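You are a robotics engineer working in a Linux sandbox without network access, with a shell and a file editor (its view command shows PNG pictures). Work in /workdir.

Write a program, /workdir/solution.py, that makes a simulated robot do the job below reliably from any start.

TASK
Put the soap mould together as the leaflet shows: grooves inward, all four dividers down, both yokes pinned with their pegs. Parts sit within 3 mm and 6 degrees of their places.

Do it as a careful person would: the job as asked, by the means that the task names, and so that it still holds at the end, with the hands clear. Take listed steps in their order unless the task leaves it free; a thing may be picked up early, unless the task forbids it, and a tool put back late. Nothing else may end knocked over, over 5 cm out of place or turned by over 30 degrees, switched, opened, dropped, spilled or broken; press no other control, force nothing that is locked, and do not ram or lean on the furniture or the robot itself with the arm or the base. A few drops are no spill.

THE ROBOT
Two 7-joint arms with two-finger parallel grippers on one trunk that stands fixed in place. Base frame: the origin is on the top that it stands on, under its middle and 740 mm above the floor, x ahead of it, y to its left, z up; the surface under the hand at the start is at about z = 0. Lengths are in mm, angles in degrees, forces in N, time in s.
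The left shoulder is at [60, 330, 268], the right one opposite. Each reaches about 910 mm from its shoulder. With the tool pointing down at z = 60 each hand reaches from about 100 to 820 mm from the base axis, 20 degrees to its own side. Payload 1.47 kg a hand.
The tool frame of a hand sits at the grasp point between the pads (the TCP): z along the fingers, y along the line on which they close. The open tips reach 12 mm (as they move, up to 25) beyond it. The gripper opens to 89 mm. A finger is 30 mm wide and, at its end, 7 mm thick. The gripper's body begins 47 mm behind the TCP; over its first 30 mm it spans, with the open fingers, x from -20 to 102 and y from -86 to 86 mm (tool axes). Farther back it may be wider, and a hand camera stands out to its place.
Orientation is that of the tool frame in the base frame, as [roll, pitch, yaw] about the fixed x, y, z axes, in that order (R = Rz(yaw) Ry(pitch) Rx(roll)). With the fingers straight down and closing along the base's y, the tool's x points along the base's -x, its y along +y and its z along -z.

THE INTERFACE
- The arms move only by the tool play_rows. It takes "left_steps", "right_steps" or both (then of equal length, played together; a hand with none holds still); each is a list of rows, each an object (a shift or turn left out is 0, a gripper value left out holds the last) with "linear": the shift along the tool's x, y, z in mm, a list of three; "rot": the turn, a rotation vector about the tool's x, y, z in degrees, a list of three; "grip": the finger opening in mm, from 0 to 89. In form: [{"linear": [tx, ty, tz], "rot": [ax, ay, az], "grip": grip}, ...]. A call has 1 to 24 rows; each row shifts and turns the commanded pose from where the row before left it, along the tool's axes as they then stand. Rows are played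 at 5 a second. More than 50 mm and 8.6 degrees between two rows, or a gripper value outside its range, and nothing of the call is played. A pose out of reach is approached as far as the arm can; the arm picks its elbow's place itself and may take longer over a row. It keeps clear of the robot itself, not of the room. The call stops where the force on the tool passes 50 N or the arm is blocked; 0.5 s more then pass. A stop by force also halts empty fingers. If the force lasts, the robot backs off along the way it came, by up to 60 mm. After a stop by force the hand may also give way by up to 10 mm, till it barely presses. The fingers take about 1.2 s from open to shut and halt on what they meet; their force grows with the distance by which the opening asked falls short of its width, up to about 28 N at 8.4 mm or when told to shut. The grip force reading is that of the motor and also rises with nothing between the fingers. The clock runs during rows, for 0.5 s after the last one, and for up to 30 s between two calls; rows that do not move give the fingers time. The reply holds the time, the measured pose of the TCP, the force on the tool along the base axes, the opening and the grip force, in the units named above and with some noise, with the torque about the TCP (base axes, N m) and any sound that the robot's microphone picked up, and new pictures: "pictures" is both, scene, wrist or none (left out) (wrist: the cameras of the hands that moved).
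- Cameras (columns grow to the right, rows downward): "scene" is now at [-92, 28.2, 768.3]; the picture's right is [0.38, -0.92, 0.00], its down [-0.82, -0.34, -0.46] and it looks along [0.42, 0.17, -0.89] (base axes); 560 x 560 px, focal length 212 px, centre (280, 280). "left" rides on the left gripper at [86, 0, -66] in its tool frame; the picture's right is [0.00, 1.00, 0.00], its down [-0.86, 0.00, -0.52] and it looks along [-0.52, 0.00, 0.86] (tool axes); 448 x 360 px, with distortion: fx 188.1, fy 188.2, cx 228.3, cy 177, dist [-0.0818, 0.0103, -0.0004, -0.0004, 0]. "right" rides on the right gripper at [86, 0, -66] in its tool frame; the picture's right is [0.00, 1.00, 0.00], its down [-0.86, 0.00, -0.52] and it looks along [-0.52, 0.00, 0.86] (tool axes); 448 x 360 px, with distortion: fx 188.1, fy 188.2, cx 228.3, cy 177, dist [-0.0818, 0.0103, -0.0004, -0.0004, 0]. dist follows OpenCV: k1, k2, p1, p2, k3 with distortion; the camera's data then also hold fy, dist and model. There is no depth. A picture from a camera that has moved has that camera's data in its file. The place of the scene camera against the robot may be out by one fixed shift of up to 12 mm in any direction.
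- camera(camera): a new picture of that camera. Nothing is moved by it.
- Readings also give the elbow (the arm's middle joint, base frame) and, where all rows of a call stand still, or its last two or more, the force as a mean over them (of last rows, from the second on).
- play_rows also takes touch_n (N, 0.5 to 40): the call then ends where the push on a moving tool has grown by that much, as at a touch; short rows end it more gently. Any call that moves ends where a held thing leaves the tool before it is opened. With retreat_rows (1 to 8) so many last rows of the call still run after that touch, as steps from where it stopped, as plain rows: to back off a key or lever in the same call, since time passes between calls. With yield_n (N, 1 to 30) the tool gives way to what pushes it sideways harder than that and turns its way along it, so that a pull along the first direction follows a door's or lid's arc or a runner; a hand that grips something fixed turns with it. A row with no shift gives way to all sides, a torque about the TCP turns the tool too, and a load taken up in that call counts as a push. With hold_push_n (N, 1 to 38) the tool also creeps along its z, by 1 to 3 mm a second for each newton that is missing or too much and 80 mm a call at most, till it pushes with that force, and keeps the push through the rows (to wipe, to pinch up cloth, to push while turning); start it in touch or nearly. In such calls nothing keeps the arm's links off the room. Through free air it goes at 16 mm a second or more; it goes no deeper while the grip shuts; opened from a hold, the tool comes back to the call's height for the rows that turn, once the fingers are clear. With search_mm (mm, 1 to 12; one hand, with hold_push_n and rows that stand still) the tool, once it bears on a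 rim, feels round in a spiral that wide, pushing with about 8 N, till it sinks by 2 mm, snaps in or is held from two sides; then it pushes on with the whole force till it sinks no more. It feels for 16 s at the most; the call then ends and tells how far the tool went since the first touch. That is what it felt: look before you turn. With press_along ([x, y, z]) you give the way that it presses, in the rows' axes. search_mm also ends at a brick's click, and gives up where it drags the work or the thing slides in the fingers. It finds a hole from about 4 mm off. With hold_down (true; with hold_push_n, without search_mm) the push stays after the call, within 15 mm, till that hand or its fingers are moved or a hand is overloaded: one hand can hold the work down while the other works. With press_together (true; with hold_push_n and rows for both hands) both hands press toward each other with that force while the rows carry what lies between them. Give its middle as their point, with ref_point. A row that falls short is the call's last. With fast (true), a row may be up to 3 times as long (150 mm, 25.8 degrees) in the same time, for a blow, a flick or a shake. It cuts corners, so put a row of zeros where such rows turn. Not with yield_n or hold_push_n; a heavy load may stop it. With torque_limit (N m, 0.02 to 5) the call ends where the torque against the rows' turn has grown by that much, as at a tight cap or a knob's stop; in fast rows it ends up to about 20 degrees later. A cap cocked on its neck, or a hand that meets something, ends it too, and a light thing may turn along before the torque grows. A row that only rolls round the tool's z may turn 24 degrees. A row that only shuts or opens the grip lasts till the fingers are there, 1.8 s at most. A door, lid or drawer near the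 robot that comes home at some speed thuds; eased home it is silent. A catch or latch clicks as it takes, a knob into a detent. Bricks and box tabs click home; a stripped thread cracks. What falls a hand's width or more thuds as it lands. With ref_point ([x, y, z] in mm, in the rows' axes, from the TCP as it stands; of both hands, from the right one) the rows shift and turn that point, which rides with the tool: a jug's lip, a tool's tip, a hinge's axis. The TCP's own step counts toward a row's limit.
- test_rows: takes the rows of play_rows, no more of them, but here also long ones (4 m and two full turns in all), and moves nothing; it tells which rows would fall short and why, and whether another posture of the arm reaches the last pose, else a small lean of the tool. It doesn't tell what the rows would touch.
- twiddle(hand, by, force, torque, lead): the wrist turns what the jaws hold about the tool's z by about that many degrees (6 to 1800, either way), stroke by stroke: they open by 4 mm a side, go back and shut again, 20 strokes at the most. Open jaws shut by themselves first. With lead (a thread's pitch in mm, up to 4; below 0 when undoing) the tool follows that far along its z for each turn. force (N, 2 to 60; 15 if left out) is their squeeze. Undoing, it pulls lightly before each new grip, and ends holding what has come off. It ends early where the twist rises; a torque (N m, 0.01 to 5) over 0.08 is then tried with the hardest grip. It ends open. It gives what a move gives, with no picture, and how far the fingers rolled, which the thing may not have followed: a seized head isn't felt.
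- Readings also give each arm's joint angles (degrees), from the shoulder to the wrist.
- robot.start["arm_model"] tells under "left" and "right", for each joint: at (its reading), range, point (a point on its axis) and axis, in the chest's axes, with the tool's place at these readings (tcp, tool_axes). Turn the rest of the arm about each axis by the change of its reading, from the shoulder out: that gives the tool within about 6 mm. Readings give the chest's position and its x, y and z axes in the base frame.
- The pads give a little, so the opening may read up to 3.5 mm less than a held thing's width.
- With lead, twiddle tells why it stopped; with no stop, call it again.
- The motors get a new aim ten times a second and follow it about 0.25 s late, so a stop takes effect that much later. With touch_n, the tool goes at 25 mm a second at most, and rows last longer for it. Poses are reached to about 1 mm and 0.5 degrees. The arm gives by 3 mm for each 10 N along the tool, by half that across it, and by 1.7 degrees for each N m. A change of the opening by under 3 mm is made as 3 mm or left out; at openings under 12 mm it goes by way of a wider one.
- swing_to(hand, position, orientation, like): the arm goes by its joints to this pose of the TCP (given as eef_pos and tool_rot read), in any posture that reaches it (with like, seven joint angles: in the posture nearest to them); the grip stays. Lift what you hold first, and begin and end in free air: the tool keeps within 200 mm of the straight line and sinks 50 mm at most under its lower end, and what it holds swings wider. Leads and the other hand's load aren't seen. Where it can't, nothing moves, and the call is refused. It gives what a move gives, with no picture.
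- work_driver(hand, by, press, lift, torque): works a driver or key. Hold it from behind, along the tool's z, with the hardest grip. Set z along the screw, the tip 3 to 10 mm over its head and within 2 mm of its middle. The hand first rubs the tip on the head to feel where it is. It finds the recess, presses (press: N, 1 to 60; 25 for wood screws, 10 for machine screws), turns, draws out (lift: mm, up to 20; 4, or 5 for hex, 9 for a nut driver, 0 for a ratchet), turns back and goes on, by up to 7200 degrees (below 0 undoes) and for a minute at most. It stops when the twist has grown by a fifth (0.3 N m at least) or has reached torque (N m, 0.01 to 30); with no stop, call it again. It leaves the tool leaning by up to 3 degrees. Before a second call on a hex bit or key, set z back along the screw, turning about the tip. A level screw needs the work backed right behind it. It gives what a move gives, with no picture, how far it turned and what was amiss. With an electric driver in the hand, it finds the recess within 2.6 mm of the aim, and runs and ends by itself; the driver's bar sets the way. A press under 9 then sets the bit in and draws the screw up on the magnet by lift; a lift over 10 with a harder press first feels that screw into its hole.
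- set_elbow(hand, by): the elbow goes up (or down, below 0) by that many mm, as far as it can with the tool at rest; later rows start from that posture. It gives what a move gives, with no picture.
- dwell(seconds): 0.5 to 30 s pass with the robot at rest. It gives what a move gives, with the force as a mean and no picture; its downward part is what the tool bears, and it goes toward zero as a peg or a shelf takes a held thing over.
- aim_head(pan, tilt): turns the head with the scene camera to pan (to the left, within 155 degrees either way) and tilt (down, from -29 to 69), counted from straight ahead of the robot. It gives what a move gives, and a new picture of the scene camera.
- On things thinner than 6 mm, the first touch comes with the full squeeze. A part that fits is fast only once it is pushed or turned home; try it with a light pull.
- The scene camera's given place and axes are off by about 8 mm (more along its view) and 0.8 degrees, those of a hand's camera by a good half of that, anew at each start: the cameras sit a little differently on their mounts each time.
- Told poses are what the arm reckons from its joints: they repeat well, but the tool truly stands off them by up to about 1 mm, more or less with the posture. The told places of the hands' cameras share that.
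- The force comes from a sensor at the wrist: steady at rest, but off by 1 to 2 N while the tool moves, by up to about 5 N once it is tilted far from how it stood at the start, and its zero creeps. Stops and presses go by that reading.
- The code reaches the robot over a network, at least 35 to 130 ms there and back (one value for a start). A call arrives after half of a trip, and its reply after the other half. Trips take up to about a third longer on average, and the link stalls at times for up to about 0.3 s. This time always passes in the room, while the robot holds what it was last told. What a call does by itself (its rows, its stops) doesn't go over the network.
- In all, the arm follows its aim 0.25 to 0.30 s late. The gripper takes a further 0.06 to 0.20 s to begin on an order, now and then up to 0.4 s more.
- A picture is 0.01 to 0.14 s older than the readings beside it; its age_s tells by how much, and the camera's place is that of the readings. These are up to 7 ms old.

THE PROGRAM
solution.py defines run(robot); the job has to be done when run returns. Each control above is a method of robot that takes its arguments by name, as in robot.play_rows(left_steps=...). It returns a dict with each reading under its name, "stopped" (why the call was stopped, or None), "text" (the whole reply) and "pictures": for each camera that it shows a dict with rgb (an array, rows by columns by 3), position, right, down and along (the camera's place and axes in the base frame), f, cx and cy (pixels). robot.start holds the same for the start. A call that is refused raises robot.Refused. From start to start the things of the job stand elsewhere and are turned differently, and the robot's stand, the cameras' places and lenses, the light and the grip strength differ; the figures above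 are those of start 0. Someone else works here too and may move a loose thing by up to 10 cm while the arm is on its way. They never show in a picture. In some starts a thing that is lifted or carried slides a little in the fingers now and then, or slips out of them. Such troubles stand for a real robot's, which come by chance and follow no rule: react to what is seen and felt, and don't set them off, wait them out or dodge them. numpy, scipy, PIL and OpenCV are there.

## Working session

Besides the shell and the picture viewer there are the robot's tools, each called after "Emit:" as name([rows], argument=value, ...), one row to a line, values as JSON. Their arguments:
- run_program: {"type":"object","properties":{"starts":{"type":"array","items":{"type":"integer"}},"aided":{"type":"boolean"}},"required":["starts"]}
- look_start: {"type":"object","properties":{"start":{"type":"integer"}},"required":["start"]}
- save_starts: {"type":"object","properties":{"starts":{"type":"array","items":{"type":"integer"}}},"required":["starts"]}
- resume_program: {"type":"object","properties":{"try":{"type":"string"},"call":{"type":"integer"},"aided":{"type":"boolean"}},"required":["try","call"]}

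Start 0 reads:
time: 0.0
left_eef_pos: [398.4, 501.6, 293.3]
left_tool_rot: [179.8, 0.0, 179.9]
left_ft_force: [0.0, 0.0, 0.0]
left_wrist_torque: [0.0, 0.0, 0.0]
left_gripper_width: 88.8
left_finger_force: 0.1
left_joint angles: [-60.3, -22.4, 28.3, 125.4, 10.6, 74.7, 143.3]
left_elbow: [48.0, 258.0, 557.0]
right_eef_pos: [390.1, 31.2, 298.7]
right_tool_rot: [-179.9, -0.1, 179.9]
right_ft_force: [0.0, 0.0, 0.0]
right_wrist_torque: [0.0, 0.0, 0.0]
right_gripper_width: 88.8
right_finger_force: 0.1
right_joint angles: [43.1, 2.1, 4.5, 102.8, -0.1, 75.2, -132.3]
right_elbow: [103.1, -284.1, 559.1]
chest position: [0.0, -0.0, 268.1]
chest axes: [[1.0, -0.0002, 0.0], [0.0002, 1.0, 0.0], [0.0, 0.0, 1.0]]
head pan, tilt: [22.5, 62.8]
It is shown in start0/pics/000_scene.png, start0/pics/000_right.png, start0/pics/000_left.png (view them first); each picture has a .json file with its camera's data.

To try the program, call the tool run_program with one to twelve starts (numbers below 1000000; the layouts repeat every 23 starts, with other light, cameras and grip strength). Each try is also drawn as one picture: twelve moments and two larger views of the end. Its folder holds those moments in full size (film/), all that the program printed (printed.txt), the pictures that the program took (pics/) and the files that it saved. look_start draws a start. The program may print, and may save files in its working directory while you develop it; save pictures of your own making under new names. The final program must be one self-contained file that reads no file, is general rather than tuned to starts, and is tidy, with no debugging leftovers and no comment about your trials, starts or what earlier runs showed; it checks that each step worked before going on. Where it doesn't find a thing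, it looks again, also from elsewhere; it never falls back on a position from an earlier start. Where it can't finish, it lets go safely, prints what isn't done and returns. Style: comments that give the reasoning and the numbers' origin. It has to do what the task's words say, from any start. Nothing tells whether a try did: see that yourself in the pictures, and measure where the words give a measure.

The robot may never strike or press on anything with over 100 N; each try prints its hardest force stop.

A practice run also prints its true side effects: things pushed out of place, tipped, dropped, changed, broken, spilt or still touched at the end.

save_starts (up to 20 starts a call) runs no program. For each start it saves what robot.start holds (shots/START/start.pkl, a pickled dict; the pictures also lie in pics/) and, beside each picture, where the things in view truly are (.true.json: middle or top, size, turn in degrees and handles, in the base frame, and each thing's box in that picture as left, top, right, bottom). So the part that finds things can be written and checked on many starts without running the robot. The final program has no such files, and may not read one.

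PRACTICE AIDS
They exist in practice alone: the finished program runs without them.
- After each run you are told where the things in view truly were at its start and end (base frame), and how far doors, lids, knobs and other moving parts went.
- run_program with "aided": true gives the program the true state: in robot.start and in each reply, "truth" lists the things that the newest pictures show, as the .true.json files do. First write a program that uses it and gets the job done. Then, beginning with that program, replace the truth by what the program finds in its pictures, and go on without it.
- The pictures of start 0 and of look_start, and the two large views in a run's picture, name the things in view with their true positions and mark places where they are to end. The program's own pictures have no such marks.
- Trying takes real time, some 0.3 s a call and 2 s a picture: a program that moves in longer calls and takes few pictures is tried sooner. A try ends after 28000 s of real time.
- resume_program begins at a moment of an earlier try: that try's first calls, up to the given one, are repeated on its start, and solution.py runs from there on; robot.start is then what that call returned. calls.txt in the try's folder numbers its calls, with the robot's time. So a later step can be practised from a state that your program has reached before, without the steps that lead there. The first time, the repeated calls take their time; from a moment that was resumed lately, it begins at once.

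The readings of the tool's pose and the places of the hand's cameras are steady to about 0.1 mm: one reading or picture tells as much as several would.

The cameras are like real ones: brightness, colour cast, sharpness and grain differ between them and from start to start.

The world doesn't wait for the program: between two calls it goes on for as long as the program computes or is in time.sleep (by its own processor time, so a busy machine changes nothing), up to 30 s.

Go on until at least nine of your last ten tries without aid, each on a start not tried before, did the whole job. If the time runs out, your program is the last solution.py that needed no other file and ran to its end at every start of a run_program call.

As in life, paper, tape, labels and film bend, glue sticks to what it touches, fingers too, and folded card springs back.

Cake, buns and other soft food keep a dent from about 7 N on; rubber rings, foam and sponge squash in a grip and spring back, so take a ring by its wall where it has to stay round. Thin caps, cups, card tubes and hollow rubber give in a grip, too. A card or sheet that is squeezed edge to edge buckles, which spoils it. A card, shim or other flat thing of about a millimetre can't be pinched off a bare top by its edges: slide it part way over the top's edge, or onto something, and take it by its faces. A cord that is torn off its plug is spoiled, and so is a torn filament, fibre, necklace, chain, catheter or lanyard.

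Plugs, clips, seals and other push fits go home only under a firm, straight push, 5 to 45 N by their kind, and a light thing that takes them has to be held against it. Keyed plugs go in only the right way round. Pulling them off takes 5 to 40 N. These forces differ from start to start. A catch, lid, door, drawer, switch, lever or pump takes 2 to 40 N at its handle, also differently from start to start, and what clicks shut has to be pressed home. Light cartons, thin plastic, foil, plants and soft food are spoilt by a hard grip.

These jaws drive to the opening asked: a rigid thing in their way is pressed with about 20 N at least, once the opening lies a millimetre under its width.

```bash
cd /workdir; ls -laR . | head -50; cat start0/pics/*.json; nproc; free -g
```

```text
.:
total 16
drwxr-xr-x  4 agent agent 4096 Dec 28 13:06 .
drwxr-xr-x 22 root  root  4096 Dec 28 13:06 ..
drwxr-xr-x  2 agent agent 4096 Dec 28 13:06 pics
drwxr-xr-x  3 agent agent 4096 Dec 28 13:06 start0

./pics:
total 8
drwxr-xr-x 2 agent agent 4096 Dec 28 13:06 .
drwxr-xr-x 4 agent agent 4096 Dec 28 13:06 ..

./start0:
total 12
drwxr-xr-x 3 agent agent 4096 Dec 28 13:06 .
drwxr-xr-x 4 agent agent 4096 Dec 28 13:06 ..
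drwxr-xr-x 2 agent agent 4096 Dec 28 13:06 pics

./start0/pics:
total 932
drwxr-xr-x 2 agent agent   4096 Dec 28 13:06 .
drwxr-xr-x 3 agent agent   4096 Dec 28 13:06 ..
-rw-r--r-- 1 agent agent    270 Jan  1  1970 000_left.json
-rw-r--r-- 1 agent agent 246040 Jan  1  1970 000_left.png
-rw-r--r-- 1 agent agent    270 Jan  1  1970 000_right.json
-rw-r--r-- 1 agent agent 245087 Jan  1  1970 000_right.png
-rw-r--r-- 1 agent agent    192 Jan  1  1970 000_scene.json
-rw-r--r-- 1 agent agent 434900 Jan  1  1970 000_scene.png
{"position": [311.1, 501.4, 359.9], "right": [0.003, 1.0, 0.0038], "down": [0.8559, -0.0045, 0.517], "along": [0.5171, 0.0017, -0.8559], "f": 188.1, "cx": 228.3, "cy": 177.0, "fy": 188.2, "dist": [-0.0818, 0.0103, -0.0004, -0.0004, 0], "model": "radial", "age_s": 0.081}{"position": [304.1, 31.1, 365.5], "right": [0.0027, 1.0, -0.0006], "down": [0.8566, -0.002, 0.516], "along": [0.516, -0.0019, -0.8566], "f": 188.1, "cx": 228.3, "cy": 177.0, "fy": 188.2, "dist": [-0.0818, 0.0103, -0.0004, -0.0004, 0], "model": "radial", "age_s": 0.088}{"position": [-92.0, 28.2, 768.3], "right": [0.3825, -0.924, 0.0], "down": [-0.822, -0.3403, -0.4566], "along": [0.4219, 0.1746, -0.8897], "f": 211.7, "cx": 280.0, "cy": 280.0, "age_s": 0.069}2
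               total        used        free      shared  buff/cache   available
Mem:               3           0           3           0           0           3
Swap:              0           0           0
```

View /workdir/start0/pics/000_scene.png

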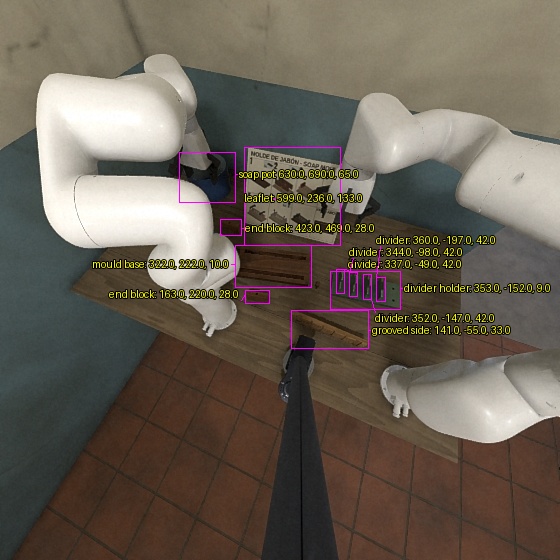

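View /workdir/start0/pics/000_right.png

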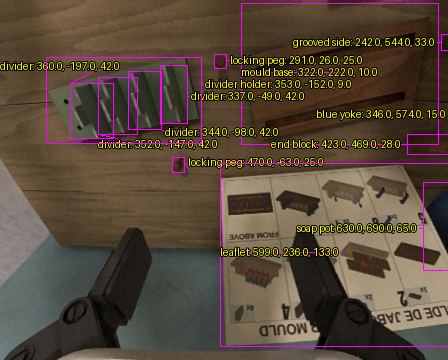

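View /workdir/start0/pics/000_left.png

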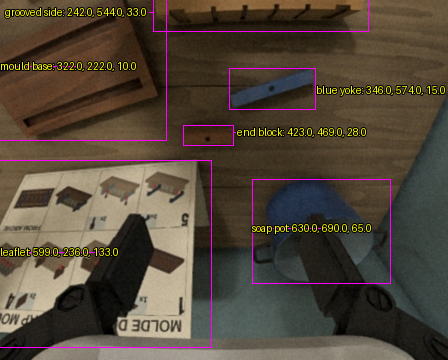

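Emit:
save_starts(starts=[0,1,2,3,4,5,6,7,8,9,10,11,12,13,14,15,16,17,18,19])

```text
shots/0: start.pkl, pics/000_scene.true.json, pics/000_right.true.json, pics/000_left.true.json
shots/1: start.pkl, pics/000_scene.true.json, pics/000_right.true.json, pics/000_left.true.json
shots/2: start.pkl, pics/000_scene.true.json, pics/000_right.true.json, pics/000_left.true.json
shots/3: start.pkl, pics/000_scene.true.json, pics/000_right.true.json, pics/000_left.true.json
shots/4: start.pkl, pics/000_scene.true.json, pics/000_right.true.json, pics/000_left.true.json
shots/5: start.pkl, pics/000_scene.true.json, pics/000_right.true.json, pics/000_left.true.json
shots/6: start.pkl, pics/000_scene.true.json, pics/000_right.true.json, pics/000_left.true.json
shots/7: start.pkl, pics/000_scene.true.json, pics/000_right.true.json, pics/000_left.true.json
shots/8: start.pkl, pics/000_scene.true.json, pics/000_right.true.json, pics/000_left.true.json
shots/9: start.pkl, pics/000_scene.true.json, pics/000_right.true.json, pics/000_left.true.json
shots/10: start.pkl, pics/000_scene.true.json, pics/000_right.true.json, pics/000_left.true.json
shots/11: start.pkl, pics/000_scene.true.json, pics/000_right.true.json, pics/000_left.true.json
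shots/12: start.pkl, pics/000_scene.true.json, pics/000_right.true.json, pics/000_left.true.json
shots/13: start.pkl, pics/000_scene.true.json, pics/000_right.true.json, pics/000_left.true.json
shots/14: start.pkl, pics/000_scene.true.json, pics/000_right.true.json, pics/000_left.true.json
shots/15: start.pkl, pics/000_scene.true.json, pics/000_right.true.json, pics/000_left.true.json
shots/16: start.pkl, pics/000_scene.true.json, pics/000_right.true.json, pics/000_left.true.json
shots/17: start.pkl, pics/000_scene.true.json, pics/000_right.true.json, pics/000_left.true.json
shots/18: start.pkl, pics/000_scene.true.json, pics/000_right.true.json, pics/000_left.true.json
shots/19: start.pkl, pics/000_scene.true.json, pics/000_right.true.json, pics/000_left.true.json
```

Emit:
look_start(start=1)

```text
time: 0.0
left_eef_pos: [461.4, -37.1, 246.4]
left_tool_rot: [-180.0, 0.0, 180.0]
left_ft_force: [0.0, 0.0, 0.0]
left_wrist_torque: [0.0, 0.0, 0.0]
left_gripper_width: 88.7
left_finger_force: 0.1
left_joint angles: [36.2, 13.7, 7.0, 96.9, -1.8, 69.5, -136.3]
left_elbow: [152.8, 254.0, 540.1]
right_eef_pos: [422.0, -482.1, 244.1]
right_tool_rot: [-180.0, 0.0, -180.0]
right_ft_force: [0.0, 0.0, 0.0]
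right_wrist_torque: [0.0, 0.0, 0.0]
right_gripper_width: 88.7
right_finger_force: 0.3
right_joint angles: [-71.4, -21.7, 43.4, 129.6, 16.0, 67.3, 143.6]
right_elbow: [71.1, -250.1, 554.1]
chest position: [0.1, -0.0, 268.1]
chest axes: [[1.0, -0.0002, 0.0], [0.0002, 1.0, 0.0], [0.0, 0.0, 1.0]]
head pan, tilt: [-5.4, 63.6]
pictures: runs/002_start1/pics/000_scene.png, runs/002_start1/pics/000_right.png, runs/002_start1/pics/000_left.png
```

```bash
cd /workdir; cat shots/0/pics/000_scene.true.json; echo; cat shots/0/pics/000_left.true.json; echo; python3 -c "
import pickle
d=pickle.load(open('shots/0/start.pkl','rb'))
for k,v in d.items():
    if k!='pictures': print(k,':',v)
print({k:{a:(b if a!='rgb' else b.shape) for a,b in v.items()} for k,v in d['pictures'].items()})
"; python3 --version; pip list 2>/dev/null
```

```text
{"time_s": 0.0, "things": [{"name": "mould base", "centre": [322.0, 222.0, 10.0], "size": [300.0, 144.0, 20.0], "yaw": -77.0, "tilt": 0, "foot_top_z": [0.0, 20.0], "box": [235, 245, 311, 287]}, {"name": "grooved side", "centre": [242.0, 544.0, 33.0], "size": [260.0, 16.0, 66.0], "yaw": 92.0, "tilt": 0, "foot_top_z": [0.0, 66.0]}, {"name": "end block", "centre": [163.0, 220.0, 28.0], "size": [18.0, 83.0, 57.0], "yaw": 12.0, "tilt": 0, "foot_top_z": [0.0, 57.0], "box": [245, 290, 269, 303]}, {"name": "locking peg", "centre": [291.0, 26.0, 25.0], "size": [18.0, 18.0, 49.0], "yaw": -107.0, "tilt": 0, "foot_top_z": [0.0, 49.0]}, {"name": "grooved side", "centre": [141.0, -55.0, 33.0], "size": [260.0, 16.0, 66.0], "yaw": -92.0, "tilt": 0, "foot_top_z": [0.0, 66.0], "box": [291, 310, 368, 348]}, {"name": "end block", "centre": [423.0, 469.0, 28.0], "size": [18.0, 83.0, 57.0], "yaw": 1.0, "tilt": 0, "foot_top_z": [0.0, 57.0], "box": [220, 219, 241, 235]}, {"name":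 "blue yoke", "centre": [346.0, 574.0, 15.0], "size": [20.0, 136.0, 30.0], "yaw": -162.0, "tilt": 0, "foot_top_z": [0.0, 30.0]}, {"name": "locking peg", "centre": [470.0, -63.0, 25.0], "size": [18.0, 18.0, 49.0], "yaw": -29.0, "tilt": 0, "foot_top_z": [0.0, 49.0]}, {"name": "divider", "centre": [337.0, -49.0, 42.0], "size": [5.0, 83.0, 76.0], "yaw": -81.0, "tilt": 0, "foot_top_z": [4.0, 80.0], "box": [336, 269, 344, 293]}, {"name": "divider", "centre": [344.0, -98.0, 42.0], "size": [5.0, 83.0, 76.0], "yaw": -81.0, "tilt": 0, "foot_top_z": [4.0, 80.0], "box": [349, 272, 357, 296]}, {"name": "divider", "centre": [352.0, -147.0, 42.0], "size": [5.0, 83.0, 76.0], "yaw": -81.0, "tilt": 0, "foot_top_z": [4.0, 80.0], "box": [363, 274, 371, 299]}, {"name": "divider", "centre": [360.0, -197.0, 42.0], "size": [5.0, 83.0, 76.0], "yaw": -81.0, "tilt": 0, "foot_top_z": [4.0, 80.0], "box": [376, 277, 385, 301]}, {"name": "divider holder", "centre": [353.0, -152.0, 9.0], "size": [260.0, 100.0, 18.0], "yaw": -81.0, "tilt": 0, "foot_top_z": [0.0, 18.0], "box": [330, 271, 400, 309]}, {"name": "leaflet", "centre": [599.0, 236.0, 133.0], "size": [420.0, 193.0, 265.0], "yaw": -85.0, "tilt": 0, "foot_top_z": [0.0, 265.0], "box": [244, 147, 340, 245]}, {"name": "soap pot", "centre": [630.0, 690.0, 65.0], "size": [281.0, 190.0, 130.0], "yaw": -82.0, "tilt": 0, "foot_top_z": [0.0, 130.0], "box": [179, 152, 235, 202]}]}
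{"time_s": 0.0, "things": [{"name": "mould base", "centre": [322.0, 222.0, 10.0], "size": [300.0, 144.0, 20.0], "yaw": -77.0, "tilt": 0, "foot_top_z": [0.0, 20.0], "box": [-11, -9, 166, 140]}, {"name": "grooved side", "centre": [242.0, 544.0, 33.0], "size": [260.0, 16.0, 66.0], "yaw": 92.0, "tilt": 0, "foot_top_z": [0.0, 66.0], "box": [153, -10, 368, 31]}, {"name": "end block", "centre": [163.0, 220.0, 28.0], "size": [18.0, 83.0, 57.0], "yaw": 12.0, "tilt": 0, "foot_top_z": [0.0, 57.0]}, {"name": "locking peg", "centre": [291.0, 26.0, 25.0], "size": [18.0, 18.0, 49.0], "yaw": -107.0, "tilt": 0, "foot_top_z": [0.0, 49.0]}, {"name": "grooved side", "centre": [141.0, -55.0, 33.0], "size": [260.0, 16.0, 66.0], "yaw": -92.0, "tilt": 0, "foot_top_z": [0.0, 66.0]}, {"name": "end block", "centre": [423.0, 469.0, 28.0], "size": [18.0, 83.0, 57.0], "yaw": 1.0, "tilt": 0, "foot_top_z": [0.0, 57.0], "box": [183, 125, 233, 145]}, {"name": "blue yoke", "centre": [346.0, 574.0, 15.0], "size": [20.0, 136.0, 30.0], "yaw": -162.0, "tilt": 0, "foot_top_z": [0.0, 30.0], "box": [229, 68, 315, 109]}, {"name": "locking peg", "centre": [470.0, -63.0, 25.0], "size": [18.0, 18.0, 49.0], "yaw": -29.0, "tilt": 0, "foot_top_z": [0.0, 49.0]}, {"name": "divider", "centre": [337.0, -49.0, 42.0], "size": [5.0, 83.0, 76.0], "yaw": -81.0, "tilt": 0, "foot_top_z": [4.0, 80.0]}, {"name": "divider", "centre": [344.0, -98.0, 42.0], "size": [5.0, 83.0, 76.0], "yaw": -81.0, "tilt": 0, "foot_top_z": [4.0, 80.0]}, {"name": "divider", "centre": [352.0, -147.0, 42.0], "size": [5.0, 83.0, 76.0], "yaw": -81.0, "tilt": 0, "foot_top_z": [4.0, 80.0]}, {"name": "divider", "centre": [360.0, -197.0, 42.0], "size": [5.0, 83.0, 76.0], "yaw": -81.0, "tilt": 0, "foot_top_z": [4.0, 80.0]}, {"name": "divider holder", "centre": [353.0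, -152.0, 9.0], "size": [260.0, 100.0, 18.0], "yaw": -81.0, "tilt": 0, "foot_top_z": [0.0, 18.0]}, {"name": "leaflet", "centre": [599.0, 236.0, 133.0], "size": [420.0, 193.0, 265.0], "yaw": -85.0, "tilt": 0, "foot_top_z": [0.0, 265.0], "box": [-11, 160, 211, 347]}, {"name": "soap pot", "centre": [630.0, 690.0, 65.0], "size": [281.0, 190.0, 130.0], "yaw": -82.0, "tilt": 0, "foot_top_z": [0.0, 130.0], "box": [252, 179, 390, 283]}]}
stopped : None
text : time: 0.0
left_eef_pos: [398.4, 501.6, 293.3]
left_tool_rot: [179.8, 0.0, 179.9]
left_ft_force: [0.0, 0.0, 0.0]
left_wrist_torque: [0.0, 0.0, 0.0]
left_gripper_width: 88.8
left_finger_force: 0.1
left_joint angles: [-60.3, -22.4, 28.3, 125.4, 10.6, 74.7, 143.3]
left_elbow: [48.0, 258.0, 557.0]
right_eef_pos: [390.1, 31.2, 298.7]
right_tool_rot: [-179.9, -0.1, 179.9]
right_ft_force: [0.0, 0.0, 0.0]
right_wrist_torque: [0.0, 0.0, 0.0]
right_gripper_width: 88.8
right_finger_force: 0.1
right_joint angles: [43.1, 2.1, 4.5, 102.8, -0.1, 75.2, -132.3]
right_elbow: [103.1, -284.1, 559.1]
chest position: [0.0, -0.0, 268.1]
chest axes: [[1.0, -0.0002, 0.0], [0.0002, 1.0, 0.0], [0.0, 0.0, 1.0]]
head pan, tilt: [22.5, 62.8]
time : 0.0
left_eef_pos : [398.4, 501.6, 293.3]
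left_tool_rot : [179.8, 0.0, 179.9]
left_ft_force : [0.0, 0.0, 0.0]
left_wrist_torque : [0.0, 0.0, 0.0]
left_gripper_width : 88.8
left_finger_force : 0.1
left_joint angles : [-60.3, -22.4, 28.3, 125.4, 10.6, 74.7, 143.3]
left_elbow : [48.0, 258.0, 557.0]
right_eef_pos : [390.1, 31.2, 298.7]
right_tool_rot : [-179.9, -0.1, 179.9]
right_ft_force : [0.0, 0.0, 0.0]
right_wrist_torque : [0.0, 0.0, 0.0]
right_gripper_width : 88.8
right_finger_force : 0.1
right_joint angles : [43.1, 2.1, 4.5, 102.8, -0.1, 75.2, -132.3]
right_elbow : [103.1, -284.1, 559.1]
chest position : [0.0, -0.0, 268.1]
chest axes : [[1.0, -0.0002, 0.0], [0.0002, 1.0, 0.0], [0.0, 0.0, 1.0]]
head pan, tilt : [22.5, 62.8]
arm_model : {'left': {'at': [-60.28, -22.37, 28.29, 125.41, 10.62, 74.69, 143.31], 'range': [[-175.0, 175.0], [-116.0, 118.0], [-175.0, 175.0], [-3.0, 181.0], [-175.0, 175.0], [-95.0, 178.0], [-175.0, 175.0]], 'point': [[60.0, 330.0, 0.0], [60.0, 330.0, 0.0], [4.7, 233.1, 271.0], [47.5, 257.9, 288.6], [337.2, 455.7, 272.1], [337.2, 455.7, 272.1], [398.2, 501.3, 175.2]], 'axis': [[0.0, 0.0, -1.0], [-0.8684, 0.4958, 0.0], [0.1887, 0.3306, -0.9247], [-0.5474, 0.8172, 0.1804], [-0.7738, -0.5764, 0.2627], [-0.5968, 0.8024, 0.0026], [0.0004, -0.0029, 1.0]], 'slides': [False, False, False, False, False, False, False], 'tcp': [398.1, 501.7, 25.4], 'tool_axes': [[-1.0, 0.001, 0.0004], [0.001, 1.0, 0.0029], [-0.0004, 0.0029, -1.0]]}, 'right': {'at': [43.13, 2.05, 4.53, 102.84, -0.14, 75.25, -132.25], 'range': [[-175.0, 175.0], [-116.0, 118.0], [-175.0, 175.0], [-3.0, 181.0], [-175.0, 175.0], [-95.0, 178.0], [-175.0, 175.0]], 'point': [[60.0, -330.0, 0.0], [60.0, -330.0, 0.0], [67.7, -322.8, 292.8], [103.0, -284.0, 291.0], [339.3, -24.7, 277.9], [339.3, -24.7, 277.9], [390.3, 31.4, 180.7]], 'axis': [[0.0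, 0.0, 1.0], [-0.6836, 0.7298, 0.0], [0.0261, 0.0245, 0.9994], [-0.7391, 0.6736, 0.0028], [0.6504, 0.7148, -0.257], [-0.7396, 0.6731, 0.0004], [-0.0019, -0.0015, -1.0]], 'slides': [False, False, False, False, False, False, False], 'tcp': [390.0, 31.2, 30.9], 'tool_axes': [[-1.0, 0.001, 0.0019], [0.001, 1.0, -0.0015], [-0.0019, -0.0015, -1.0]]}}
{'scene': {'position': array([-92. ,  28.2, 768.3]), 'right': array([ 0.3825, -0.924 ,  0.    ]), 'down': array([-0.822 , -0.3403, -0.4566]), 'along': array([ 0.4219,  0.1746, -0.8897]), 'f': 211.7, 'cx': 280.0, 'cy': 280.0, 'age_s': 0.069, 'rgb': (560, 560, 3)}, 'right': {'position': array([304.1,  31.1, 365.5]), 'right': array([ 2.7e-03,  1.0e+00, -6.0e-04]), 'down': array([ 0.8566, -0.002 ,  0.516 ]), 'along': array([ 0.516 , -0.0019, -0.8566]), 'f': 188.1, 'cx': 228.3, 'cy': 177.0, 'fy': 188.2, 'dist': array([-0.0818,  0.0103, -0.0004, -0.0004,  0.    ]), 'model': 'radial', 'age_s': 0.088, 'rgb': (360, 448, 3)}, 'left': {'position': array([311.1, 501.4, 359.9]), 'right': array([0.003 , 1.    , 0.0038]), 'down': array([ 0.8559, -0.0045,  0.517 ]), 'along': array([ 0.5171,  0.0017, -0.8559]), 'f': 188.1, 'cx': 228.3, 'cy': 177.0, 'fy': 188.2, 'dist': array([-0.0818,  0.0103, -0.0004, -0.0004,  0.    ]), 'model': 'radial', 'age_s': 0.081, 'rgb': (360, 448, 3)}}
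Python 3.13.15
```

View /workdir/runs/002_start1/pics/000_scene.png

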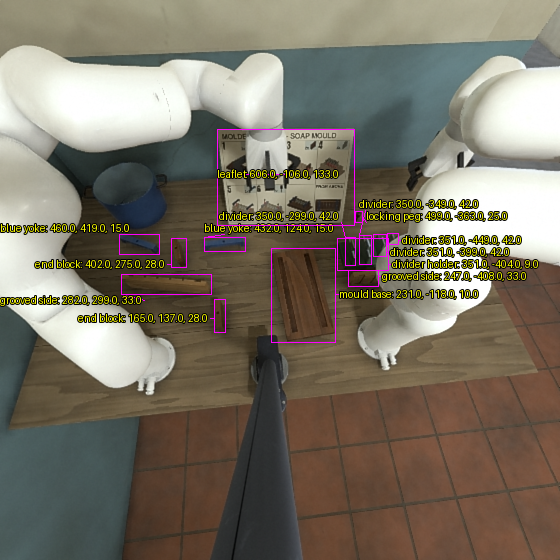

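View /workdir/runs/002_start1/pics/000_left.png

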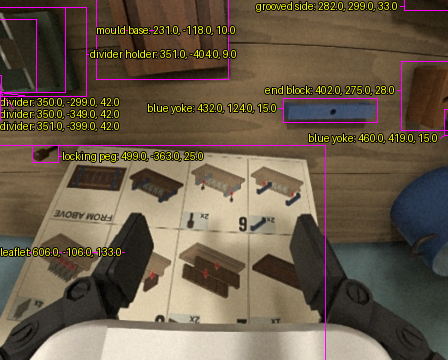

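Emit:
save_starts(starts=[20,21,22,23,24,25])

```text
shots/20: start.pkl, pics/000_scene.true.json, pics/000_right.true.json, pics/000_left.true.json
shots/21: start.pkl, pics/000_scene.true.json, pics/000_right.true.json, pics/000_left.true.json
shots/22: start.pkl, pics/000_scene.true.json, pics/000_right.true.json, pics/000_left.true.json
shots/23: start.pkl, pics/000_scene.true.json, pics/000_right.true.json, pics/000_left.true.json
shots/24: start.pkl, pics/000_scene.true.json, pics/000_right.true.json, pics/000_left.true.json
shots/25: start.pkl, pics/000_scene.true.json, pics/000_right.true.json, pics/000_left.true.json
```

```bash
cd /workdir; cat > tab.py <<'E'
import json,pickle,sys
for s in range(26):
    d=pickle.load(open(f'shots/{s}/start.pkl','rb'))
    print('==',s,d['left_eef_pos'],d['right_eef_pos'],d['head pan, tilt'],d['pictures']['scene']['position'],d['pictures']['scene']['f'],d['pictures']['left']['f'],d['arm_model']['left']['point'][0],d['chest position'])
    seen=set()
    for c in ['scene','left','right']:
        for t in json.load(open(f'shots/{s}/pics/000_{c}.true.json'))['things']:
            k=(t['name'],tuple(t['centre']))
            if k in seen: continue
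            seen.add(k)
            if s<3 or s>22: print('   ',t['name'],t['centre'],t['size'],t['yaw'],t['tilt'],{a:b for a,b in t.items() if a not in('name','centre','size','yaw','tilt','box','foot_top_z')})
    print(len(seen))
E
python3 tab.py; python3 -c "import cv2,scipy,numpy;print(cv2.__version__,scipy.__version__,numpy.__version__)"; python3 -c "import matplotlib" ; which gcc g++; python3 -c "import numba"; python3 -c "import torch"
```

```text
== 0 [398.4, 501.6, 293.3] [390.1, 31.2, 298.7] [22.5, 62.8] [-92.   28.2 768.3] 211.7 188.1 [60.0, 330.0, 0.0] [0.0, -0.0, 268.1]
    mould base [322.0, 222.0, 10.0] [300.0, 144.0, 20.0] -77.0 0 {}
    grooved side [242.0, 544.0, 33.0] [260.0, 16.0, 66.0] 92.0 0 {}
    end block [163.0, 220.0, 28.0] [18.0, 83.0, 57.0] 12.0 0 {}
    locking peg [291.0, 26.0, 25.0] [18.0, 18.0, 49.0] -107.0 0 {}
    grooved side [141.0, -55.0, 33.0] [260.0, 16.0, 66.0] -92.0 0 {}
    end block [423.0, 469.0, 28.0] [18.0, 83.0, 57.0] 1.0 0 {}
    blue yoke [346.0, 574.0, 15.0] [20.0, 136.0, 30.0] -162.0 0 {}
    locking peg [470.0, -63.0, 25.0] [18.0, 18.0, 49.0] -29.0 0 {}
    divider [337.0, -49.0, 42.0] [5.0, 83.0, 76.0] -81.0 0 {}
    divider [344.0, -98.0, 42.0] [5.0, 83.0, 76.0] -81.0 0 {}
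    divider [352.0, -147.0, 42.0] [5.0, 83.0, 76.0] -81.0 0 {}
    divider [360.0, -197.0, 42.0] [5.0, 83.0, 76.0] -81.0 0 {}
    divider holder [353.0, -152.0, 9.0] [260.0, 100.0, 18.0] -81.0 0 {}
    leaflet [599.0, 236.0, 133.0] [420.0, 193.0, 265.0] -85.0 0 {}
    soap pot [630.0, 690.0, 65.0] [281.0, 190.0, 130.0] -82.0 0 {}
15
== 1 [461.4, -37.1, 246.4] [422.0, -482.1, 244.1] [-5.4, 63.6] [-87.9  -6.9 767.4] 257.0 188.1 [60.0, 330.0, 0.0] [0.1, -0.0, 268.1]
    mould base [231.0, -118.0, 10.0] [300.0, 144.0, 20.0] -176.0 0 {}
    grooved side [282.0, 299.0, 33.0] [260.0, 16.0, 66.0] 79.0 0 {}
    end block [402.0, 275.0, 28.0] [18.0, 83.0, 57.0] 105.0 0 {}
    blue yoke [432.0, 124.0, 15.0] [20.0, 136.0, 30.0] 3.0 0 {}
    grooved side [247.0, -408.0, 33.0] [260.0, 16.0, 66.0] -90.0 0 {}
    end block [165.0, 137.0, 28.0] [18.0, 83.0, 57.0] -86.0 0 {}
    blue yoke [460.0, 419.0, 15.0] [20.0, 136.0, 30.0] -25.0 0 {}
    locking peg [499.0, -363.0, 25.0] [18.0, 18.0, 49.0] 5.0 0 {}
    divider [350.0, -299.0, 42.0] [5.0, 83.0, 76.0] -89.0 0 {}
    divider [350.0, -349.0, 42.0] [5.0, 83.0, 76.0] -89.0 0 {}
    divider [351.0, -399.0, 42.0] [5.0, 83.0, 76.0] -89.0 0 {}
    divider [351.0, -449.0, 42.0] [5.0, 83.0, 76.0] -89.0 0 {}
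    leaflet [606.0, -106.0, 133.0] [420.0, 193.0, 265.0] -94.0 0 {}
    divider holder [351.0, -404.0, 9.0] [260.0, 100.0, 18.0] -89.0 0 {}
14
== 2 [364.7, 142.6, 315.9] [549.3, -330.3, 215.7] [1.6, 65.7] [-90.9   2.  764.8] 246.7 188.1 [60.0, 330.0, 0.0] [0.4, -0.1, 267.9]
    mould base [240.0, 16.0, 10.0] [300.0, 144.0, 20.0] -89.0 0 {}
    grooved side [249.0, 366.0, 33.0] [260.0, 16.0, 66.0] 96.0 0 {}
    end block [36.0, 216.0, 28.0] [18.0, 83.0, 57.0] -170.0 0 {}
    blue yoke [449.0, 241.0, 15.0] [20.0, 136.0, 30.0] 57.0 0 {}
    grooved side [176.0, -308.0, 33.0] [260.0, 16.0, 66.0] -80.0 0 {}
    end block [391.0, 131.0, 28.0] [18.0, 83.0, 57.0] 59.0 0 {}
    blue yoke [291.0, 548.0, 15.0] [20.0, 136.0, 30.0] 77.0 0 {}
    divider [442.0, -122.0, 42.0] [5.0, 83.0, 76.0] -100.0 0 {}
    divider [434.0, -171.0, 42.0] [5.0, 83.0, 76.0] -100.0 0 {}
    divider [426.0, -220.0, 42.0] [5.0, 83.0, 76.0] -100.0 0 {}
    divider [417.0, -270.0, 42.0] [5.0, 83.0, 76.0] -100.0 0 {}
    divider holder [425.0, -225.0, 9.0] [260.0, 100.0, 18.0] -100.0 0 {}
    leaflet [634.0, -77.0, 133.0] [420.0, 193.0, 265.0] -95.0 0 {}
13
== 3 [508.5, 383.1, 244.2] [387.7, -56.2, 327.4] [16.9, 63.5] [-90.6  21.1 767.5] 250.7 188.1 [60.0, 330.0, 0.0] [0.1, -0.1, 268.0]
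16
== 4 [433.1, 162.0, 300.7] [361.9, -149.4, 329.2] [-1.0, 53.1] [-72.5  -1.4 782.1] 247.9 188.1 [60.0, 330.0, 0.0] [-0.1, -0.0, 268.2]
15
== 5 [397.5, 502.6, 290.1] [387.3, 55.1, 291.7] [29.8, 63.2] [-96.7  36.3 767.9] 210.3 188.1 [60.0, 330.0, 0.0] [0.1, 0.1, 268.1]
15
== 6 [372.4, 122.3, 343.4] [402.0, -229.3, 318.9] [1.7, 63.8] [-87.9   2.2 767.2] 273.6 188.1 [60.0, 330.0, 0.0] [0.0, -0.1, 268.2]
15
== 7 [395.8, 240.3, 344.1] [478.4, -115.9, 277.7] [15.1, 68.8] [-98.2  16.7 761.2] 266.3 188.1 [60.0, 330.0, 0.0] [0.2, -0.2, 267.9]
14
== 8 [471.9, 414.0, 254.7] [380.6, -93.5, 346.1] [14.4, 68.0] [-96.6  16.2 762.2] 249.5 188.1 [60.0, 330.0, 0.0] [0.1, -0.0, 268.0]
16
== 9 [497.3, 35.7, 294.6] [476.2, -463.5, 251.3] [-5.3, 67.9] [-94.8  -6.  762.2] 231.8 188.1 [60.0, 330.0, 0.0] [0.0, -0.1, 267.9]
15
== 10 [378.9, 98.2, 302.0] [563.5, -335.3, 263.8] [-9.2, 65.9] [-92.2 -11.  764.5] 250.3 188.1 [60.0, 330.0, 0.0] [-0.2, -0.1, 268.0]
15
== 11 [389.3, 250.1, 320.9] [380.1, -96.3, 349.7] [16.0, 64.0] [-91.1  19.8 766.8] 251.6 188.1 [60.0, 330.0, 0.0] [0.1, 0.1, 268.0]
15
== 12 [68.6, 730.5, 253.5] [387.7, 53.6, 292.4] [33.9, 62.0] [-97.9  41.7 769.4] 250.0 188.1 [60.0, 330.0, 0.0] [0.0, 0.1, 268.0]
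15
== 13 [186.1, 710.4, 261.8] [460.3, 45.5, 257.9] [26.9, 63.2] [-94.9  33.  767.8] 216.6 188.1 [60.0, 330.0, 0.0] [-0.1, 0.1, 267.9]
15
== 14 [337.4, 418.1, 348.0] [454.0, 90.6, 259.1] [30.2, 60.7] [-93.6  38.6 771.2] 225.7 188.1 [60.0, 330.0, 0.0] [-0.1, -0.0, 267.9]
15
== 15 [393.0, 245.6, 338.8] [379.0, -97.3, 301.6] [8.8, 61.2] [-84.8  11.6 770.4] 222.1 188.1 [60.0, 330.0, 0.0] [0.1, 0.1, 268.0]
15
== 16 [388.3, 497.3, 350.4] [454.4, 89.1, 276.8] [30.9, 60.4] [-93.7  39.7 771.5] 225.3 188.1 [60.0, 330.0, 0.0] [-0.1, 0.1, 267.8]
14
== 17 [456.9, -72.5, 220.5] [68.2, -730.4, 271.2] [-19.9, 63.6] [-92.  -24.6 767.4] 258.9 188.1 [60.0, 330.0, 0.0] [0.0, -0.0, 268.0]
14
== 18 [362.3, 513.7, 350.6] [389.4, 42.6, 301.2] [20.4, 64.2] [-93.   25.  766.6] 227.6 188.1 [60.0, 330.0, 0.0] [-0.1, 0.1, 268.1]
16
== 19 [462.9, 1.9, 290.4] [407.6, -306.2, 270.3] [-9.4, 66.3] [-92.8 -11.1 764.1] 238.5 188.1 [60.0, 330.0, 0.0] [-0.1, -0.1, 268.1]
15
== 20 [450.8, 104.6, 255.5] [343.9, -187.7, 342.9] [0.0, 65.9] [-91.1  -0.  764.6] 279.4 188.1 [60.0, 330.0, 0.0] [-0.0, 0.1, 267.8]
15
== 21 [380.2, 531.2, 303.8] [461.4, 33.0, 320.0] [22.8, 64.5] [-94.6  27.5 766.2] 215.3 188.1 [60.0, 330.0, 0.0] [-0.0, 0.1, 267.9]
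16
== 22 [456.5, 289.9, 286.2] [375.0, -114.1, 344.1] [7.6, 68.8] [-96.5   8.5 761.2] 236.0 188.1 [60.0, 330.0, 0.0] [0.1, -0.1, 267.9]
16
== 23 [368.9, 524.0, 316.2] [388.7, 48.1, 309.7] [22.2, 62.8] [-91.8  27.8 768.5] 238.8 188.1 [60.0, 330.0, 0.0] [-0.1, 0.0, 268.0]
    mould base [322.0, 222.0, 10.0] [300.0, 144.0, 20.0] -77.0 0 {}
    grooved side [242.0, 544.0, 33.0] [260.0, 16.0, 66.0] 92.0 0 {}
    end block [163.0, 220.0, 28.0] [18.0, 83.0, 57.0] 12.0 0 {}
    blue yoke [147.0, 499.0, 15.0] [20.0, 136.0, 30.0] 146.0 0 {}
    locking peg [291.0, 26.0, 25.0] [18.0, 18.0, 49.0] -107.0 0 {}
    grooved side [141.0, -55.0, 33.0] [260.0, 16.0, 66.0] -92.0 0 {}
    end block [423.0, 469.0, 28.0] [18.0, 83.0, 57.0] 1.0 0 {}
    blue yoke [346.0, 574.0, 15.0] [20.0, 136.0, 30.0] -162.0 0 {}
    locking peg [470.0, -63.0, 25.0] [18.0, 18.0, 49.0] -29.0 0 {}
    divider [337.0, -49.0, 42.0] [5.0, 83.0, 76.0] -81.0 0 {}
    divider [344.0, -98.0, 42.0] [5.0, 83.0, 76.0] -81.0 0 {}
    divider [352.0, -147.0, 42.0] [5.0, 83.0, 76.0] -81.0 0 {}
    divider [360.0, -197.0, 42.0] [5.0, 83.0, 76.0] -81.0 0 {}
    leaflet [599.0, 236.0, 133.0] [420.0, 193.0, 265.0] -85.0 0 {}
    divider holder [353.0, -152.0, 9.0] [260.0, 100.0, 18.0] -81.0 0 {}
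    soap pot [630.0, 690.0, 65.0] [281.0, 190.0, 130.0] -82.0 0 {}
16
== 24 [514.2, -9.0, 311.8] [405.7, -382.6, 327.5] [-4.9, 63.6] [-87.9  -6.1 767.3] 286.5 188.1 [60.0, 330.0, 0.0] [0.1, -0.0, 268.0]
    mould base [231.0, -117.0, 10.0] [300.0, 144.0, 20.0] -176.0 0 {}
    grooved side [282.0, 299.0, 33.0] [260.0, 16.0, 66.0] 79.0 0 {}
    end block [401.0, 275.0, 28.0] [18.0, 83.0, 57.0] 105.0 0 {}
    blue yoke [432.0, 124.0, 15.0] [20.0, 136.0, 30.0] 3.0 0 {}
    grooved side [247.0, -408.0, 33.0] [260.0, 16.0, 66.0] -90.0 0 {}
    end block [165.0, 137.0, 28.0] [18.0, 83.0, 57.0] -86.0 0 {}
    blue yoke [460.0, 420.0, 15.0] [20.0, 136.0, 30.0] -25.0 0 {}
    locking peg [499.0, -363.0, 25.0] [18.0, 18.0, 49.0] 5.0 0 {}
    divider [350.0, -299.0, 42.0] [5.0, 83.0, 76.0] -89.0 0 {}
    divider [350.0, -349.0, 42.0] [5.0, 83.0, 76.0] -89.0 0 {}
    divider [351.0, -399.0, 42.0] [5.0, 83.0, 76.0] -89.0 0 {}
    divider [351.0, -449.0, 42.0] [5.0, 83.0, 76.0] -89.0 0 {}
    leaflet [606.0, -106.0, 133.0] [420.0, 193.0, 265.0] -94.0 0 {}
    divider holder [351.0, -404.0, 9.0] [260.0, 100.0, 18.0] -89.0 0 {}
14
== 25 [408.3, 217.3, 290.3] [549.7, -330.1, 290.0] [1.0, 65.9] [-91.2   1.1 764.6] 240.7 188.1 [60.0, 330.0, 0.0] [0.1, -0.0, 268.0]
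    mould base [240.0, 16.0, 10.0] [300.0, 144.0, 20.0] -89.0 0 {}
    grooved side [249.0, 366.0, 33.0] [260.0, 16.0, 66.0] 96.0 0 {}
    end block [36.0, 216.0, 28.0] [18.0, 83.0, 57.0] -170.0 0 {}
    blue yoke [449.0, 241.0, 15.0] [20.0, 136.0, 30.0] 57.0 0 {}
    grooved side [176.0, -308.0, 33.0] [260.0, 16.0, 66.0] -80.0 0 {}
    end block [391.0, 131.0, 28.0] [18.0, 83.0, 57.0] 59.0 0 {}
    blue yoke [291.0, 548.0, 15.0] [20.0, 136.0, 30.0] 77.0 0 {}
    divider [442.0, -122.0, 42.0] [5.0, 83.0, 76.0] -100.0 0 {}
    divider [434.0, -171.0, 42.0] [5.0, 83.0, 76.0] -100.0 0 {}
    divider [426.0, -220.0, 42.0] [5.0, 83.0, 76.0] -100.0 0 {}
    divider [417.0, -270.0, 42.0] [5.0, 83.0, 76.0] -100.0 0 {}
    divider holder [425.0, -225.0, 9.0] [260.0, 100.0, 18.0] -100.0 0 {}
    leaflet [634.0, -77.0, 133.0] [420.0, 193.0, 265.0] -95.0 0 {}
    soap pot [630.0, 490.0, 65.0] [281.0, 190.0, 130.0] -82.0 0 {}
14
4.12.0 1.16.1 2.3.5Traceback (most recent call last):
  File "<string>", line 1, in <module>
    import matplotlib
ModuleNotFoundError: No module named 'matplotlib'
which: no gcc in (/usr/local/sbin:/usr/local/bin:/usr/sbin:/usr/bin:/sbin:/bin)
which: no g++ in (/usr/local/sbin:/usr/local/bin:/usr/sbin:/usr/bin:/sbin:/bin)
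Traceback (most recent call last):
  File "<string>", line 1, in <module>
    import numba
ModuleNotFoundError: No module named 'numba'
Traceback (most recent call last):
  File "<string>", line 1, in <module>
    import torch
ModuleNotFoundError: No module named 'torch'
```

```bash
cd /workdir; mkdir -p dev; cat > dev/lay.py <<'E'
import json,pickle,sys,cv2,numpy as np
def things(s):
    seen={}
    for c in ['scene','left','right']:
        for t in json.load(open(f'/workdir/shots/{s}/pics/000_{c}.true.json'))['things']:
            seen[(t['name'],tuple(t['centre']))]=t
    return list(seen.values())
if __name__=='__main__':
  col={'mould base':(0,0,200),'grooved side':(0,140,255),'end block':(0,160,0),'blue yoke':(255,0,0),'locking peg':(200,0,200),'divider':(0,0,0),'divider holder':(120,120,120),'leaflet':(0,200,200),'soap pot':(200,200,0)}
  ims=[]
  for s in range(24):
    im=np.full((300,520,3),255,np.uint8)
    P=lambda x,y:(int(260-y*.29),int(250-x*.29))
    for t in things(s):
        a=np.radians(t['yaw']);R=np.array([[np.cos(a),-np.sin(a)],[np.sin(a),np.cos(a)]])
        pts=[P(*(R@np.array([i*t['size'][0]/2,j*t['size'][1]/2])+t['centre'][:2])) for i,j in((1,1),(1,-1),(-1,-1),(-1,1))]
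        cv2.polylines(im,[np.array(pts)],True,col[t['name']],1)
        if t['name'] in('grooved side','mould base'):
            cv2.line(im,P(*t['centre'][:2]),P(*(R@np.array([0,40])+t['centre'][:2])),col[t['name']],1)
    for y in(330,-330): cv2.circle(im,P(60,y),18,(0,0,0),1)
    cv2.circle(im,P(0,0),4,(0,0,0),1)
    cv2.putText(im,str(s),(5,20),0,.7,(0,0,0),2)
    cv2.rectangle(im,(0,0),(519,299),(0,0,0))
    ims.append(im)
  for k in range(2):
    cv2.imwrite(f'/workdir/dev/lay{k}.png',np.vstack([np.hstack(ims[k*12+i*3:k*12+i*3+3]) for i in range(4)]))
E
python3 dev/lay.py
```

```text
(no output)
```

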